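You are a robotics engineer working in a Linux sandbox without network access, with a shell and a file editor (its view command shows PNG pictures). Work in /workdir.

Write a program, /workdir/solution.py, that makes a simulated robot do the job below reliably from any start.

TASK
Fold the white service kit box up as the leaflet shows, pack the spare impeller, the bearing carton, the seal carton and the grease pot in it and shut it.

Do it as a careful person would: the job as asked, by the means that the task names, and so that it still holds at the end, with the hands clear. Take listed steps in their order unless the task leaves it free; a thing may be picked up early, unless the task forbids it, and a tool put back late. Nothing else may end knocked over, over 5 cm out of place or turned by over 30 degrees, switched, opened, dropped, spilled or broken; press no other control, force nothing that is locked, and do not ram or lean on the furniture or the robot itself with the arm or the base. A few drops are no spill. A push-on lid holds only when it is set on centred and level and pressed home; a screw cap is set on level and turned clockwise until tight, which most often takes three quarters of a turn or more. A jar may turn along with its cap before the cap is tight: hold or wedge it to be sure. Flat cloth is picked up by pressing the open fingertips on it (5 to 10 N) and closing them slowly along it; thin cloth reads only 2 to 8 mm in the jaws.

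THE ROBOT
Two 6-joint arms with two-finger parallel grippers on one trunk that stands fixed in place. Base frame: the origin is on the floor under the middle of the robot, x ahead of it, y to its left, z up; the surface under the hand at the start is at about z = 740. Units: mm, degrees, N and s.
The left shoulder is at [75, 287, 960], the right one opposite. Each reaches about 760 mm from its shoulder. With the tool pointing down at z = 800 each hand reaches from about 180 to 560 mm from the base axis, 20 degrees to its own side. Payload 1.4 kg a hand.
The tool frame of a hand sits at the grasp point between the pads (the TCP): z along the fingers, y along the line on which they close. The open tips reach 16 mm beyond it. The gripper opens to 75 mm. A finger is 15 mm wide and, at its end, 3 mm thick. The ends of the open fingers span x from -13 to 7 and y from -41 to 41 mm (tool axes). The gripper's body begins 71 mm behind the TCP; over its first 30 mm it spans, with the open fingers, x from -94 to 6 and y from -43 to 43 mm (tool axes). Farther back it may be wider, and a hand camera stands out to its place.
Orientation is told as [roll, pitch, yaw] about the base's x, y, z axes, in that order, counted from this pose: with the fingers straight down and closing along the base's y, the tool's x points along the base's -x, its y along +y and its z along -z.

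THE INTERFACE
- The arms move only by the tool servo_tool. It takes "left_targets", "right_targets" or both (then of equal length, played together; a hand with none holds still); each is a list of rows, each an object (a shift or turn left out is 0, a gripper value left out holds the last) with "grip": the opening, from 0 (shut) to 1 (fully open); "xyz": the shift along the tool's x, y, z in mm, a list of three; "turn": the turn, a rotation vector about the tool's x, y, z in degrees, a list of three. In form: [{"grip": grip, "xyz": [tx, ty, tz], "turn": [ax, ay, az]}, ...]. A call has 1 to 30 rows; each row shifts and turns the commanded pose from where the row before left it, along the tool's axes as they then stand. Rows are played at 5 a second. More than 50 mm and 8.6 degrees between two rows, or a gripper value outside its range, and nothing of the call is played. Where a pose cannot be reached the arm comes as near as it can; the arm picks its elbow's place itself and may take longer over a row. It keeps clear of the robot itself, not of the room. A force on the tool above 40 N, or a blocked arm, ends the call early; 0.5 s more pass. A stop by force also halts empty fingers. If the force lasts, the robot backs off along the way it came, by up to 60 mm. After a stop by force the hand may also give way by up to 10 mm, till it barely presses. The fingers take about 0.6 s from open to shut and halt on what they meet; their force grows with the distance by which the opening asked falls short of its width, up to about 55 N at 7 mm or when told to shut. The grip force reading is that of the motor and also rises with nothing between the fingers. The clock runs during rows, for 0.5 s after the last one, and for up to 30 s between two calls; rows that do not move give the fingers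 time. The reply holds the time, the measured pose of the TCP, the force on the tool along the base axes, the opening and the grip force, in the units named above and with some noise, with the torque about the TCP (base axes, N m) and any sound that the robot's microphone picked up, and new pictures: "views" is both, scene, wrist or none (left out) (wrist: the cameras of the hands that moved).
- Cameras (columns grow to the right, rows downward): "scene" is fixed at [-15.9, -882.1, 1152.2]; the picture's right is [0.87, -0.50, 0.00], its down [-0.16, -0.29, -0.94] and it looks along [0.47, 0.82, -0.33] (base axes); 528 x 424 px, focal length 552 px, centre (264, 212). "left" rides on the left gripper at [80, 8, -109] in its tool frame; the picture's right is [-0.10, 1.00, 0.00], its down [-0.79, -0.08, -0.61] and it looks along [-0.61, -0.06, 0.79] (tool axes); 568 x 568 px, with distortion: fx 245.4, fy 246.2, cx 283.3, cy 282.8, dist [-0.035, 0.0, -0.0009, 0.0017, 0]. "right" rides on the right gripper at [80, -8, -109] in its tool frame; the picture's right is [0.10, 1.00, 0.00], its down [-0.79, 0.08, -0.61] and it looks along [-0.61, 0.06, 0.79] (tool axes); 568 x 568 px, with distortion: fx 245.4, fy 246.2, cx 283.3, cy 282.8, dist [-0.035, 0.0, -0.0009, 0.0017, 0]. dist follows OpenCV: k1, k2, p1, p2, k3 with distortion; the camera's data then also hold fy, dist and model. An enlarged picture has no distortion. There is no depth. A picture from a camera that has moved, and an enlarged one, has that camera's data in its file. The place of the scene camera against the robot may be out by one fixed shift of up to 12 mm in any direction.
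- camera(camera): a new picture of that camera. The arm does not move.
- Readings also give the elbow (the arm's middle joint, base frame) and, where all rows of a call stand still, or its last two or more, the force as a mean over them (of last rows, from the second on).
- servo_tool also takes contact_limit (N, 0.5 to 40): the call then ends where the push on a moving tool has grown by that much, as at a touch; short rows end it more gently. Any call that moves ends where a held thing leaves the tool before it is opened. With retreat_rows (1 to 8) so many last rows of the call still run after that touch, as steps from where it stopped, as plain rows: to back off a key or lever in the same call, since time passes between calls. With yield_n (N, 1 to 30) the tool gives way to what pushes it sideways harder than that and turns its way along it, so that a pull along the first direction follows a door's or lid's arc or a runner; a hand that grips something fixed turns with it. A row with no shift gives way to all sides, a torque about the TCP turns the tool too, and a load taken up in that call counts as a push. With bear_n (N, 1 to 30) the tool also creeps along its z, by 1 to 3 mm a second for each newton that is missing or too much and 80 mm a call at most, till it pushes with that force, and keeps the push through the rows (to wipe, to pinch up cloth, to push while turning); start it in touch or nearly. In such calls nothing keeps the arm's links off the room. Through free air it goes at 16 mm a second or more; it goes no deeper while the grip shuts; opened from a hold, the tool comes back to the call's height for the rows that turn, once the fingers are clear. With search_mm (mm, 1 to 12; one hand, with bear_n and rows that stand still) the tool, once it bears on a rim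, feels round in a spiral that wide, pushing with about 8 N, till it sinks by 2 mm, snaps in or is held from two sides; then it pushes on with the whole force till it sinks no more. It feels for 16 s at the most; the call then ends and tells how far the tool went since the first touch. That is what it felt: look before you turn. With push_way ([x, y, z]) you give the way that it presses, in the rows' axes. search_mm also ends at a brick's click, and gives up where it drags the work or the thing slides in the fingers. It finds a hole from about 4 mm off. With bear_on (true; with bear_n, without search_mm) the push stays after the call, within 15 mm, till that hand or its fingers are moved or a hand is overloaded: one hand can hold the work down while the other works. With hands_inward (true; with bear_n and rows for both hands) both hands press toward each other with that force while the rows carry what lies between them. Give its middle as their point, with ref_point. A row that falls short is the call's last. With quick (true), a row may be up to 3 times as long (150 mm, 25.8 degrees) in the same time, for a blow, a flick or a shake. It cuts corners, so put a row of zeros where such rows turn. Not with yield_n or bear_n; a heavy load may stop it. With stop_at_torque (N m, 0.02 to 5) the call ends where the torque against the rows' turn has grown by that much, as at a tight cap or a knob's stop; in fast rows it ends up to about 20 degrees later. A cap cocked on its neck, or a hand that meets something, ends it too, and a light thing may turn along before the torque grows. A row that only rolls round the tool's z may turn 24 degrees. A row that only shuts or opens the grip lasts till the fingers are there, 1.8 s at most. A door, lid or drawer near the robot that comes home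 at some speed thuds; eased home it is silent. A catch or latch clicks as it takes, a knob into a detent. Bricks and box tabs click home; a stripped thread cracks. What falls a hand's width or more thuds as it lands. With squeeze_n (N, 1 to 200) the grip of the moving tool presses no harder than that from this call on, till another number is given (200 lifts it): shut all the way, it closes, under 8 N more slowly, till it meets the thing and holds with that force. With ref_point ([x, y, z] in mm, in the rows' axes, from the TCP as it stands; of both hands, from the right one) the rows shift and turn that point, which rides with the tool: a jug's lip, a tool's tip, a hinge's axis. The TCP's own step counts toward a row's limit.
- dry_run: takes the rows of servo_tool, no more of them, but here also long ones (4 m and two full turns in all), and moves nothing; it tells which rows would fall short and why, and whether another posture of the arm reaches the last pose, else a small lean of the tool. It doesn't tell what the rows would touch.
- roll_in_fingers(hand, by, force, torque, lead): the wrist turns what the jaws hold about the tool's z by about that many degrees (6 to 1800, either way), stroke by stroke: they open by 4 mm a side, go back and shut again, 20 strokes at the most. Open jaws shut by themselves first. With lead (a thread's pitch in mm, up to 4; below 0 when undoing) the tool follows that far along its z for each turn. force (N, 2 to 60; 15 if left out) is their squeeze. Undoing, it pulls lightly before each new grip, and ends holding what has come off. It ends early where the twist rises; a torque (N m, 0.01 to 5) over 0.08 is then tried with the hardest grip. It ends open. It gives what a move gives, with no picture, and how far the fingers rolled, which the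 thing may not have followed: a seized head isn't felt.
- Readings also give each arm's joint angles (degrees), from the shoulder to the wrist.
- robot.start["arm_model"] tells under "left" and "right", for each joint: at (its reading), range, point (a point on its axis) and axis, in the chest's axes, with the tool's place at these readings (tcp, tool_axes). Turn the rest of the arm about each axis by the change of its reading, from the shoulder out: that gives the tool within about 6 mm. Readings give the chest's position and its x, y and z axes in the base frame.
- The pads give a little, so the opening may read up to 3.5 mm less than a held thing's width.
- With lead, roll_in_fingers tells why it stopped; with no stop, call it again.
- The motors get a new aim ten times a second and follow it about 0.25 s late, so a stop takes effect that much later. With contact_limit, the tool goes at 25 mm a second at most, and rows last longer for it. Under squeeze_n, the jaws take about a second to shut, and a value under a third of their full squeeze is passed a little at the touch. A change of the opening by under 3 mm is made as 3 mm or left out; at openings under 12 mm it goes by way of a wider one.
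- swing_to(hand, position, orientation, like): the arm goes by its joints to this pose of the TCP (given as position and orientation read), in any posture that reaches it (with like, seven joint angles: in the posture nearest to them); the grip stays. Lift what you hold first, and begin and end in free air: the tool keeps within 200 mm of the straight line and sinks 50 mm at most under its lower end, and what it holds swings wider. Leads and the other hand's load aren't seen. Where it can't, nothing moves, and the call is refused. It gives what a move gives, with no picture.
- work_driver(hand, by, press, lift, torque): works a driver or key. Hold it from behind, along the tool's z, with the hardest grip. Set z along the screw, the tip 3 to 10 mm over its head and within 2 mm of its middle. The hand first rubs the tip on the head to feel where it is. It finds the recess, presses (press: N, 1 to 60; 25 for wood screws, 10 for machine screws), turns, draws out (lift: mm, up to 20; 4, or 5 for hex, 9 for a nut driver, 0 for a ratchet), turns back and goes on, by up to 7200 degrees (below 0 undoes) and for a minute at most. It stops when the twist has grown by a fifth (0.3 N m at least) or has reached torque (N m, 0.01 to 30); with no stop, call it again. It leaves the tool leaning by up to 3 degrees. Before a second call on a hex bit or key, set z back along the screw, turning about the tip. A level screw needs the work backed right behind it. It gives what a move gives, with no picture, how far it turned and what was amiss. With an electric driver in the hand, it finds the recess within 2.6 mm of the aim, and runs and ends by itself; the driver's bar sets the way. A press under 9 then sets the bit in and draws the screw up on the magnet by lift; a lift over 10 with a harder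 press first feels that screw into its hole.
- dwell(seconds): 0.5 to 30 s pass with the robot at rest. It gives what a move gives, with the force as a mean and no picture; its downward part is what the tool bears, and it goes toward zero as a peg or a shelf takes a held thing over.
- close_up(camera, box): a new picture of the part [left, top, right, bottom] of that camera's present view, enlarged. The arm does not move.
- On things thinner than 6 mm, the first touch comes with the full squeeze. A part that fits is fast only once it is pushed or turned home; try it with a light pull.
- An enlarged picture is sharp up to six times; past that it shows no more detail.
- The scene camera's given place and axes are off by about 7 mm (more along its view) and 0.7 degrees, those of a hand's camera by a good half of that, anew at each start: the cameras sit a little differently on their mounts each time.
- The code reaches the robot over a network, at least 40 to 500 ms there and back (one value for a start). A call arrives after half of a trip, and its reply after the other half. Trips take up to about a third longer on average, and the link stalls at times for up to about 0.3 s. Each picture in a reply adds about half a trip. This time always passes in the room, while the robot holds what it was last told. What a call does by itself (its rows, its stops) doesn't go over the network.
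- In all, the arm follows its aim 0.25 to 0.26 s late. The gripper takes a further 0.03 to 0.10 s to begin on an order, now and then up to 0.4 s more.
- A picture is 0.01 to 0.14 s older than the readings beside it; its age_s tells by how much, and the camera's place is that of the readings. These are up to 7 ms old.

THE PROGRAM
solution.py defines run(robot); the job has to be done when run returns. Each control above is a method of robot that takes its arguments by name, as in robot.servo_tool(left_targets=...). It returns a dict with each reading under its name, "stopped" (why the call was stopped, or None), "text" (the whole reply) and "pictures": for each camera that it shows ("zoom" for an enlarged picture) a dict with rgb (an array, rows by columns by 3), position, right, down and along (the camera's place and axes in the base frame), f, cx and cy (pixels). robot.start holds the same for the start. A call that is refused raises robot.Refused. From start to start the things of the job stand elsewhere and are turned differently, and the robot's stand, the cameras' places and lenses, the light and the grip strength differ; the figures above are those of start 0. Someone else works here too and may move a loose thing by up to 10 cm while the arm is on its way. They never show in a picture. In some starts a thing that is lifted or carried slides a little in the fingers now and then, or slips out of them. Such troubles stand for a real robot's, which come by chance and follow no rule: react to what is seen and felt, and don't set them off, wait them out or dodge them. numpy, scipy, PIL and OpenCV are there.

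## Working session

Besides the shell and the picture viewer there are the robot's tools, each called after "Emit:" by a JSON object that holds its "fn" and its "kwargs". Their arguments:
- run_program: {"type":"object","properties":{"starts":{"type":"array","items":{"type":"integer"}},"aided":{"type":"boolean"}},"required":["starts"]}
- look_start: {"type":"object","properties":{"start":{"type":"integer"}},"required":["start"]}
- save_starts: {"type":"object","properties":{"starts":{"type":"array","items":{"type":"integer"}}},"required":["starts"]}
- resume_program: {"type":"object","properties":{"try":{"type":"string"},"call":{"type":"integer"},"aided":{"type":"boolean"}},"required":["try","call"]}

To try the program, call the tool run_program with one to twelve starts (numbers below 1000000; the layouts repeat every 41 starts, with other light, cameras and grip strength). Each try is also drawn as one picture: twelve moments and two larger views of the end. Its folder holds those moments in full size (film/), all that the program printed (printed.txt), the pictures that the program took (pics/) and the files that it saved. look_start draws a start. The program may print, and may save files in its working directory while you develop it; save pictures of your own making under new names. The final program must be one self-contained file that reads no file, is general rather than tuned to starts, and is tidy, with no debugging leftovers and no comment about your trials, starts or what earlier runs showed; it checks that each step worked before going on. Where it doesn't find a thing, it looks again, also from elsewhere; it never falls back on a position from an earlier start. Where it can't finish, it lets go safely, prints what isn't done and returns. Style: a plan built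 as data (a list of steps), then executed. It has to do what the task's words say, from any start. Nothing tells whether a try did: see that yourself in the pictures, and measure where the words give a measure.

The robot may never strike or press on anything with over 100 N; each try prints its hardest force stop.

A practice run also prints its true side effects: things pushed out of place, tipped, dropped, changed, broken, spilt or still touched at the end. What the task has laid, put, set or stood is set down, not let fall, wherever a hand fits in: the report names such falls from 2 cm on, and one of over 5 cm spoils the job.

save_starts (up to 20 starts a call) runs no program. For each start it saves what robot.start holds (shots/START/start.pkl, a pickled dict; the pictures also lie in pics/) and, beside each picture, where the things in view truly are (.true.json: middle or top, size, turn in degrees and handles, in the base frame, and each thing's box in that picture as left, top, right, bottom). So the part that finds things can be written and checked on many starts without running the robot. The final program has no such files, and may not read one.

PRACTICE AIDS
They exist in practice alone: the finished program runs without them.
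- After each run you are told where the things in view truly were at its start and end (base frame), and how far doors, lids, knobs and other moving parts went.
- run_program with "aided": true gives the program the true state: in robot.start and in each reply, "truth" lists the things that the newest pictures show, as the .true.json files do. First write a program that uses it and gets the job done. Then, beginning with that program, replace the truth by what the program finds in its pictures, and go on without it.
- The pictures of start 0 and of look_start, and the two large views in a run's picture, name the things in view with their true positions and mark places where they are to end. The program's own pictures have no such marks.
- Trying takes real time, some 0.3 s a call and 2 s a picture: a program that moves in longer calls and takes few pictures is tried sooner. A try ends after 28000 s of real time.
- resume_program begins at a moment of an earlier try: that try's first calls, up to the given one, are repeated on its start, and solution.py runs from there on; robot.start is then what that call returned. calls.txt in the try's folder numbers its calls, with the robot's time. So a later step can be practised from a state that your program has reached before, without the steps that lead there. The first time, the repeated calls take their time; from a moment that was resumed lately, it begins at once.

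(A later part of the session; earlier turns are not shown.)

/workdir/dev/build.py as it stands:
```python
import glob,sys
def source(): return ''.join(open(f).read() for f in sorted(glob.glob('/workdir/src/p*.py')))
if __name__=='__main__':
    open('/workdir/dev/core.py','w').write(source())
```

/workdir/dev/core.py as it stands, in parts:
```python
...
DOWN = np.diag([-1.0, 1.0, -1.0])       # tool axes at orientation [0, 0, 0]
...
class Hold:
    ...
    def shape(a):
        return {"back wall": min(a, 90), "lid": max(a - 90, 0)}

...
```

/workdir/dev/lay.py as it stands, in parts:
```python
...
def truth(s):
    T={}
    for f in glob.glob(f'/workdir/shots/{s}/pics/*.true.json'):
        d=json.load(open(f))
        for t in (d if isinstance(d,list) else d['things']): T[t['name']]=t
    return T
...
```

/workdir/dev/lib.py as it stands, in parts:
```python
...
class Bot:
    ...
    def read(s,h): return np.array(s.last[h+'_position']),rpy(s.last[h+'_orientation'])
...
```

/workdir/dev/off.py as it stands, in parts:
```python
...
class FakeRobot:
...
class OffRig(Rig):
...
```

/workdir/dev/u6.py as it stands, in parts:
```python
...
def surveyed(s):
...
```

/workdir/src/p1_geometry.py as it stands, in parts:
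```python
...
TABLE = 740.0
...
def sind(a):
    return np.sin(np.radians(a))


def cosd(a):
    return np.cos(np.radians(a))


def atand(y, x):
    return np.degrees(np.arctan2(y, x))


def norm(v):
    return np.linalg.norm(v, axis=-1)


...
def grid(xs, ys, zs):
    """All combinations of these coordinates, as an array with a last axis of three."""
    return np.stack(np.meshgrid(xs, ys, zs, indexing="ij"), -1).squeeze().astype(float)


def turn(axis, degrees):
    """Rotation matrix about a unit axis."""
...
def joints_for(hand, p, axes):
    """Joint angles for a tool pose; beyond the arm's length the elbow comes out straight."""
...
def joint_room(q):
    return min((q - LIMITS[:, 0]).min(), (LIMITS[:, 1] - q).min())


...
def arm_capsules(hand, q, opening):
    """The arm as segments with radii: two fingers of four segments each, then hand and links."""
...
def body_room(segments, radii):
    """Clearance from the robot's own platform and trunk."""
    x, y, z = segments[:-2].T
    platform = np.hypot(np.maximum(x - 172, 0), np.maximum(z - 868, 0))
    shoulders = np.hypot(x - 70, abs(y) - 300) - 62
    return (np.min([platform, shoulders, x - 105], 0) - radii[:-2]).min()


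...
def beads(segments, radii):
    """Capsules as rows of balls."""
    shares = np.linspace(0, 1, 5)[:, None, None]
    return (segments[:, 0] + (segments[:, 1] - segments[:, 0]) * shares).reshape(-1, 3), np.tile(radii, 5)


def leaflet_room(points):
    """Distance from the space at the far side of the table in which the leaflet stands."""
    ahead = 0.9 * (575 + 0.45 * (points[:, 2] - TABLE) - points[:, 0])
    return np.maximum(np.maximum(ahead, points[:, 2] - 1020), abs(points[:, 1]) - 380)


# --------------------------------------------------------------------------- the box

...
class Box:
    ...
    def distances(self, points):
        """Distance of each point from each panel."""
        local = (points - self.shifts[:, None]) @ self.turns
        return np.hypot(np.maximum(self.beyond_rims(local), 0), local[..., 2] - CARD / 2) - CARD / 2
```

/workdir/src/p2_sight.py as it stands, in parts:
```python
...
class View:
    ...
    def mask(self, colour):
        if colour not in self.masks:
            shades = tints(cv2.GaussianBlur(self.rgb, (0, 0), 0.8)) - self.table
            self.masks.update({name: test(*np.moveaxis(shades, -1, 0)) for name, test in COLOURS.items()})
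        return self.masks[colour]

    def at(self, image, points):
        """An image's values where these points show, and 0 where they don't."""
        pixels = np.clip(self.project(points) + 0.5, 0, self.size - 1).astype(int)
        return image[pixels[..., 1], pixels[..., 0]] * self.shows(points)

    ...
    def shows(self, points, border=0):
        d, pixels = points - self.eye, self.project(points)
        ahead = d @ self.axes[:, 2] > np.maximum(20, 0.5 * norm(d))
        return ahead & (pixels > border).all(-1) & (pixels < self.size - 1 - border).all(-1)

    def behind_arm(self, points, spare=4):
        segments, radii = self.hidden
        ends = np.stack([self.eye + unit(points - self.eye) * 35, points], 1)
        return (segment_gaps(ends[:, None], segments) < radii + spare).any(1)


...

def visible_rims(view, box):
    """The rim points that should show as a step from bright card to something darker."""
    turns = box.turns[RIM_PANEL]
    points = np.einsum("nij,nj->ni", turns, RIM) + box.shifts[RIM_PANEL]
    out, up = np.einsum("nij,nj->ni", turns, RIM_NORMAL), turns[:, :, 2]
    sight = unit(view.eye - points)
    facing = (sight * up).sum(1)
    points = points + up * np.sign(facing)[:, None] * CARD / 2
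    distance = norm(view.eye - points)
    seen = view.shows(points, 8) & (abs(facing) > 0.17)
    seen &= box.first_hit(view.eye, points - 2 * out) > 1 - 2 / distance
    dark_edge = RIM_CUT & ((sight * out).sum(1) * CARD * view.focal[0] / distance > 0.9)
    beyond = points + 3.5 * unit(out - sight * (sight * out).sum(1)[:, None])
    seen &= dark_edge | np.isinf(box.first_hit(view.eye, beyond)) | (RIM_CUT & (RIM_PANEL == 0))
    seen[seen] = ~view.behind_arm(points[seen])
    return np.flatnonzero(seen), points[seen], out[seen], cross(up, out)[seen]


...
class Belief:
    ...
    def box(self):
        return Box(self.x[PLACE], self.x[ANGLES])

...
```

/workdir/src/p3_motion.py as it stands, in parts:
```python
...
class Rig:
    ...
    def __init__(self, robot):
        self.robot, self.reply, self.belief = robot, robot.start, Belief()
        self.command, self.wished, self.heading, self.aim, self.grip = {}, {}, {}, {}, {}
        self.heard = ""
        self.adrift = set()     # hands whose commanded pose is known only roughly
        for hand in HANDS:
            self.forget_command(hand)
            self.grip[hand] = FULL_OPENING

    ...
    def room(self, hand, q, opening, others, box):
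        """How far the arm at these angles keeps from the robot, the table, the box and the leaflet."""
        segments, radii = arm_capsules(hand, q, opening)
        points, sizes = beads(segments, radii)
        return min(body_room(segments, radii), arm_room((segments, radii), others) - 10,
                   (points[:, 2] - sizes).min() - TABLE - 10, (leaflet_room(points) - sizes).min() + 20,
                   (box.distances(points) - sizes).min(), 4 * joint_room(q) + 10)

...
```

View /workdir/view/a.png

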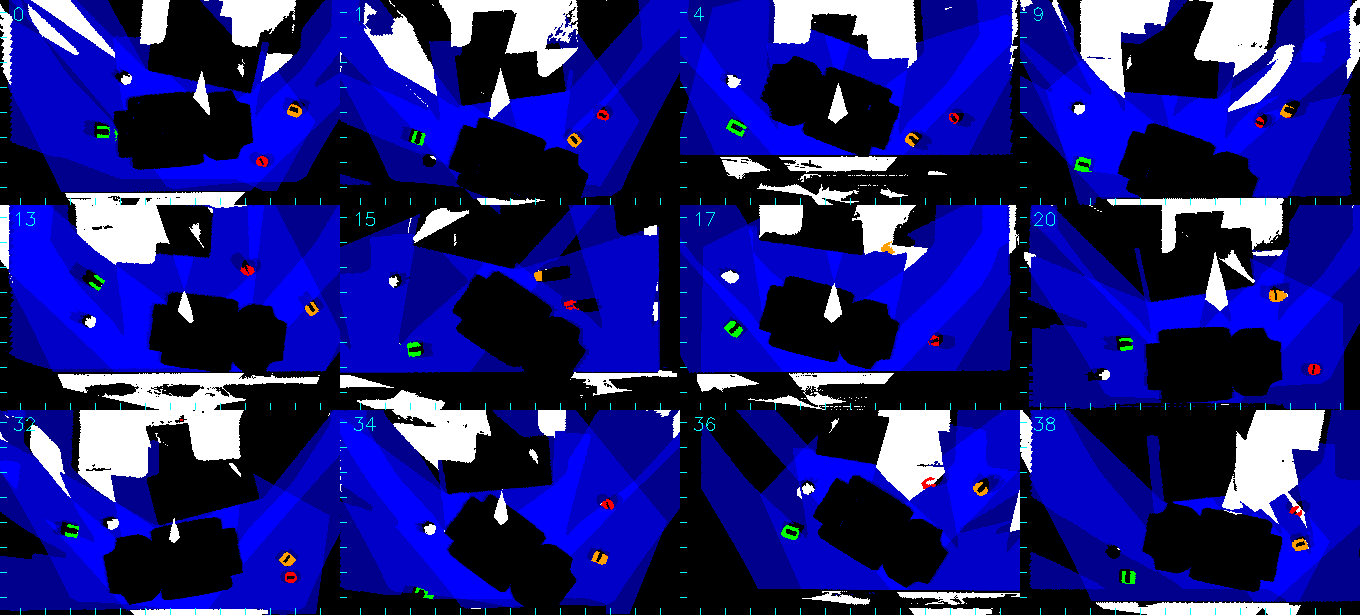

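```bash
cd /workdir; python3 - <<'E'
p='src/p1_geometry.py'; s=open(p).read()
a=s.index('def leaflet_room(points):'); b=s.index('# --------------------------------------------------------------------------- the box')
s=s[:a]+'''# --------------------------------------------------------------------------- the bench and the kit

LEAFLET_WIDTH, LEAFLET_HEIGHT, LEAFLET_DEPTH, LEAFLET_LEAN = 430.0, 290.0, 170.0, 24.0


@dataclass
class Bench:
    """The x of the table's near edge and the place (x, y, yaw) of the leaflet's foot."""
    edge: float
    leaflet: np.ndarray

    def leaflet_room(self, points):
        """Distance from the leaflet, which leans back on its stand."""
        x, y, z = np.moveaxis((points - [*self.leaflet[:2], TABLE]) @ turn(Z, self.leaflet[2]), -1, 0)
        return np.max([z * sind(LEAFLET_LEAN) - x * cosd(LEAFLET_LEAN), x - LEAFLET_DEPTH,
                       abs(y) - LEAFLET_WIDTH / 2, z - LEAFLET_HEIGHT], 0)


@dataclass
class Item:
    """A thing to pack. Its coloured part reaches from `foot` up to its top."""
    name: str
    colour: str
    width: float
    height: float
    square: bool
    foot: float = 0.0
    place: np.ndarray = None    # the middle of its underside
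    yaw: float = 0.0

    def corners(self):
        """Points that span its coloured part."""
        count, radius = (4, self.width / 2 ** 0.5) if self.square else (24, self.width / 2)
        angles = self.yaw + 45 + np.arange(count) * 360 / count
        return self.place + np.array([(radius * cosd(a), radius * sind(a), z) for a in angles for z in (self.foot, self.height)])


KIT = [Item("impeller", "black", 54, 18, False), Item("bearing carton", "green", 50, 17, True),
       Item("seal carton", "orange", 42, 19, True), Item("grease pot", "red", 45, 18, False, foot=13)]


'''+s[b:]
open(p,'w').write(s)
p='src/p2_sight.py'; s=open(p).read()
s=s.replace('''def visible_rims(view, box):''','''def bare_table(views, points):
    """Whether any of the views shows the table at these points."""
    return np.any([view.at(view.mask("table"), points) for view in views], 0)


def find_bench(views, box):
    """Find the table's near edge and the leaflet's foot where the bare table ends."""
    cell = 4
    points = grid(np.arange(100, 1000, cell), np.arange(-640, 641, cell), TABLE)
    blank = box.distances(points.reshape(-1, 3)).min(0).reshape(points.shape[:2]) < 8
    bare = bare_table(views, points)
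    share = bare[:, abs(points[0, :, 1]) < 480].mean(1)
    edge = max(range(6, 80), key=lambda i: share[i:i + 3].sum() - share[i - 6:i].sum())
    half = LEAFLET_WIDTH / 2
    outside = np.r_[grid((-18, -6), np.linspace(-half, half, 20), 0).reshape(-1, 3),
                    grid((10, 30, 50), (-half - 10, half + 10), 0).reshape(-1, 3)]
    inside = grid((6, 20, 50), np.linspace(8 - half, half - 8, 20), 0).reshape(-1, 3)
    places, best = grid(np.arange(480, 860, cell), np.arange(-300, 301, 10), TABLE).reshape(-1, 3), (-np.inf,)
    for yaw in range(-30, 31, 2):
        cells = ((places[:, None] + np.r_[outside, inside] @ turn(Z, yaw).T - points[0, 0]) / cell + 0.5).astype(int)
        free = (bare | blank)[np.minimum(cells[..., 0], len(bare) - 1), cells[..., 1]]
        scores = free[:, :len(outside)].sum(1) - free[:, len(outside):].sum(1)
        best = max(best, (scores.max(), *places[scores.argmax(), :2], yaw))
    return Bench(points[edge, 0, 0], np.array(best[1:], float))


def find_item(views, item, bench):
    """Where the views agree on a patch of the item's colour and size, or None."""
    cell = 4
    points = grid(np.arange(bench.edge, 900, cell), np.arange(-700, 701, cell), TABLE + item.height - 4)
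    distance = norm(grid(range(-14, 15), range(-14, 15), 0)) * cell
    disc, ring = (part / part.sum() for part in (distance < 0.45 * item.width, abs(distance - item.width / 2 - 22) < 6))
    scores = 0
    for view in views:
        own, table = (view.at(view.mask(colour), points).astype(np.float32) for colour in (item.colour, "table"))
        scores += np.maximum(cv2.filter2D(own, -1, disc - 2 * ring), 0) - cv2.filter2D(table, -1, disc)
    scores[bench.leaflet_room(points) < 0] = 0
    return points.reshape(-1, 3)[scores.argmax()] * [1, 1, 0] + TABLE * Z if scores.max() > 0.4 else None


def visible_rims(view, box):''')
open(p,'w').write(s)
p='src/p3_motion.py'; s=open(p).read()
s=s.replace('(leaflet_room(points)','(self.bench.leaflet_room(points)').replace('''        self.heard = ""
        self.adrift''','''        self.bench = Bench(170.0, np.array([560.0, 0, 0]))
        self.heard = ""
        self.adrift''')
open(p,'w').write(s)
E
python3 dev/build.py; cd dev; cat > u7.py <<'E'
from u6 import *
from lay import truth
O={}
for s in range(int(sys.argv[1]),40,2):
    bel,V=surveyed(s); t0=time.time(); b=find_bench(V,bel.box); T=truth(s); o=''
    for it in KIT:
        p=find_item(V,it,b); t=[t for n,t in T.items() if it.name in n and 'centre' in t and not n.startswith('goal')][0]
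        o+=' -' if p is None else ' %d'%norm(p[:2]-t['centre'][:2])
    print(s,int(b.edge),*b.leaflet.astype(int),'|',o,f'{time.time()-t0:.0f}s',flush=True); O[s]=b
pickle.dump(O,open(f'/workdir/dev/bench{sys.argv[1]}.pkl','wb'))
E
(python3 u7.py 0 > /tmp/a.txt 2>&1 &  python3 u7.py 1 > /tmp/b.txt 2>&1; wait); paste /tmp/a.txt /tmp/b.txt | sed 's/  */ /g'
```

```text
0 188 624 -110 -12 | 21 12 13 2 1s	1 164 560 -10 8 | 1181 19 10 5 1s
2 184 660 110 -12 | 2 13 14 5 1s	3 236 724 0 -10 | 9 7 21 5 1s
4 336 808 80 -20 | 11 5 15 3 1s	5 184 624 10 -10 | 8 6 13 6 1s
6 236 704 -70 -4 | 16 15 5 3 1s	7 236 716 -30 -20 | 5 15 21 10 1s
8 236 652 60 6 | 10 21 9 1 1s	9 164 572 100 -4 | 12 9 20 7 1s
10 240 720 150 16 | 360 35 18 - 1s	11 188 660 -140 6 | 15 13 4 2 1s
12 288 756 0 -12 | 9 6 17 6 1s	13 288 756 60 -4 | 15 28 10 5 1s
14 236 648 -40 0 | 15 21 15 2 1s	15 284 740 180 -12 | 12 9 29 5 1s
16 288 672 180 -2 | 15 6 28 7 1s	17 288 780 160 -8 | 9 7 31 6 1s
18 236 676 -50 -8 | 4 13 21 7 1s	19 336 736 -120 0 | 15 26 21 7 1s
20 156 596 -50 10 | 14 11 13 1 1s	21 240 668 -130 -8 | 2 7 22 5 1s
22 232 688 80 -8 | 12 7 23 12 1s	23 288 768 110 12 | 13 14 30 6 1s
24 284 732 -210 6 | 17 7 29 7 1s	25 240 736 -80 -4 | 3 6 24 5 1s
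26 184 656 100 -2 | 7 8 23 3 1s	27 152 572 60 16 | 17 15 13 3 1s
28 236 676 -10 4 | 13 16 6 1 1s	29 236 720 120 16 | 24 12 14 5 1s
30 284 728 -100 0 | 16 24 17 7 1s	31 188 648 -100 -16 | 3 6 20 3 1s
32 156 544 -160 16 | 18 18 9 3 1s	33 236 740 50 -2 | 18 12 9 2 1s
34 164 636 40 6 | 14 19 6 4 1s	35 240 652 110 -4 | 22 9 12 5 1s
36 236 740 -70 -10 | 13 9 23 12 1s	37 152 616 -90 6 | 16 14 4 3 1s
38 188 604 -110 6 | 9 6 12 6 1s	39 188 588 20 -4 | 6 11 12 8 1s
```

```bash
cd /workdir
cd dev; cat > u8.py <<'E'
from off import *
R=[]
for x,y,z,head,pitch in product((300,340,380,420),(260,300,340),(990,1020,1050),(-60,-75,-90),(30,38,46)):
    A=turn(Z,head)@DOWN@turn(Y,-pitch); p=np.array([x,y,z],float); q=joints_for('left',p,A); eye=p+A@[80,8,-109]
    pts=np.array([(400+a,b,740+h) for a in (-150,150) for b in (-300,280) for h in (0,)]+[(400,-120,1000),(400,120,1000)])
    d=(pts-eye)@A; el=atand(-d[:,0],d[:,2]); az=atand(d[:,1],np.hypot(d[:,0],d[:,2]))
    R.append((joint_room(q),x,y,z,head,pitch,q.round(),eye.round(),el.round(),az.round()))
R=[r for r in R if r[8][:4].max()>-36 and r[8][:4].min()>-36 or 1]
good=[r for r in R if r[8][:4].max()<-31+0 or 1]
for r in sorted([r for r in R if (r[8][:4]<-29).all() and (r[8][:4]>-84).all()],key=lambda r:-r[0])[:8]: print(*r)
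E
python3 u8.py
```

```text
(no output)
```

```bash
cd /workdir/dev; sed -i 's/(r\[8\]\[:4\]<-29).all() and (r\[8\]\[:4\]>-84).all()/(r[8][:4]<31).all() and (r[8][:4]>-9).all()/' u8.py; python3 u8.py
```

```text
-10.756703883582944 340 340 1020 -90 38 [ -21.   11.   86.   99.   55. -116.] [ 348.  470. 1057.] [30. -7. 30. -7. 47. 43.] [ -7. -15.  14.  29.   5.   8.]
-11.482812895185091 380 340 1020 -90 38 [ -19.   19.   75.   99.   54. -113.] [ 388.  470. 1057.] [30. -7. 30. -7. 47. 43.] [ -9. -20.  11.  24.   1.   2.]
-11.671664032585852 300 340 1020 -90 38 [ -24.    3.   95.  100.   56. -120.] [ 308.  470. 1057.] [30. -7. 30. -7. 47. 43.] [-4. -9. 16. 33.  9. 15.]
-14.318296824159432 420 340 1020 -90 38 [ -17.   29.   62.  102.   54. -111.] [ 428.  470. 1057.] [30. -7. 30. -7. 47. 43.] [-12. -26.   8.  18.  -3.  -5.]
```

```bash
cd /workdir/dev; cat > u8.py <<'E'
from off import *
rig=OffRig(FakeRobot); v,q0,m=rig.view('left',picture=FakeRobot.start['pictures']['left'])
pts=np.r_[grid((250,400,540),(-300,-150,0,150,290),740).reshape(-1,3),grid((310,490),(-130,130),(860,980)).reshape(-1,3)]
R=[]
for x,y,z,head,pitch,roll in product((260,300,340,380),(240,300),(960,1000,1040),(-15,-35,-55),(10,25,40),(0,15,30,45)):
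    A=turn(Z,head)@turn(X,-roll)@DOWN@turn(Y,-pitch); p=np.array([x,y,z],float); q=joints_for('left',p,A)
    if joint_room(q)<10: continue
    v.eye,v.axes=p+A@m[0],A@m[1]; v.hidden=arm_capsules('left',q,75)
    if body_room(*v.hidden)<15: continue
    ok=v.shows(pts,15)&~v.behind_arm(pts); R.append((ok[:15].sum()+.5*ok[15:].sum(),ok[15:].sum(),x,y,z,head,pitch,roll,q.round(),v.eye.round(),beads(*v.hidden)[0][:,1].min().round()))
for r in sorted(R,key=lambda r:-r[0]-r[3]/200)[:10]: print(*r)
E
python3 u8.py
```

```text
19.0 8 260 300 1000 -15 25 30 [-25. -14. 117.  75.  52. -32.] [ 155.  370. 1053.] 259.0
18.5 7 260 300 960 -15 25 30 [-25. -13. 125.  66.  52. -32.] [ 155.  370. 1013.] 259.0
18.0 8 260 300 960 -15 25 45 [-31.  -1. 122.  75.  42. -43.] [ 158.  382. 1001.] 263.0
18.0 8 300 300 960 -15 25 45 [-27.   5. 115.  70.  41. -36.] [ 198.  382. 1001.] 263.0
18.0 8 300 300 1000 -15 25 30 [-21.  -7. 111.  70.  52. -27.] [ 195.  370. 1053.] 259.0
18.0 8 300 300 1040 -15 25 15 [-13. -13. 104.  73.  66. -21.] [ 191.  355. 1102.] 258.0
18.0 8 340 300 960 -55 40 15 [-17.   3. 110.  67.  48. -66.] [277. 418. 990.] 256.0
18.0 8 340 300 1000 -35 40 0 [-11. -19. 120.  48.  63. -38.] [ 236.  382. 1033.] 241.0
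18.0 8 340 300 1000 -55 40 0 [-14. -10. 113.  61.  53. -64.] [ 271.  413. 1033.] 242.0
18.0 8 340 300 1000 -55 40 15 [-17.   2. 101.  76.  48. -66.] [ 277.  418. 1030.] 256.0
```

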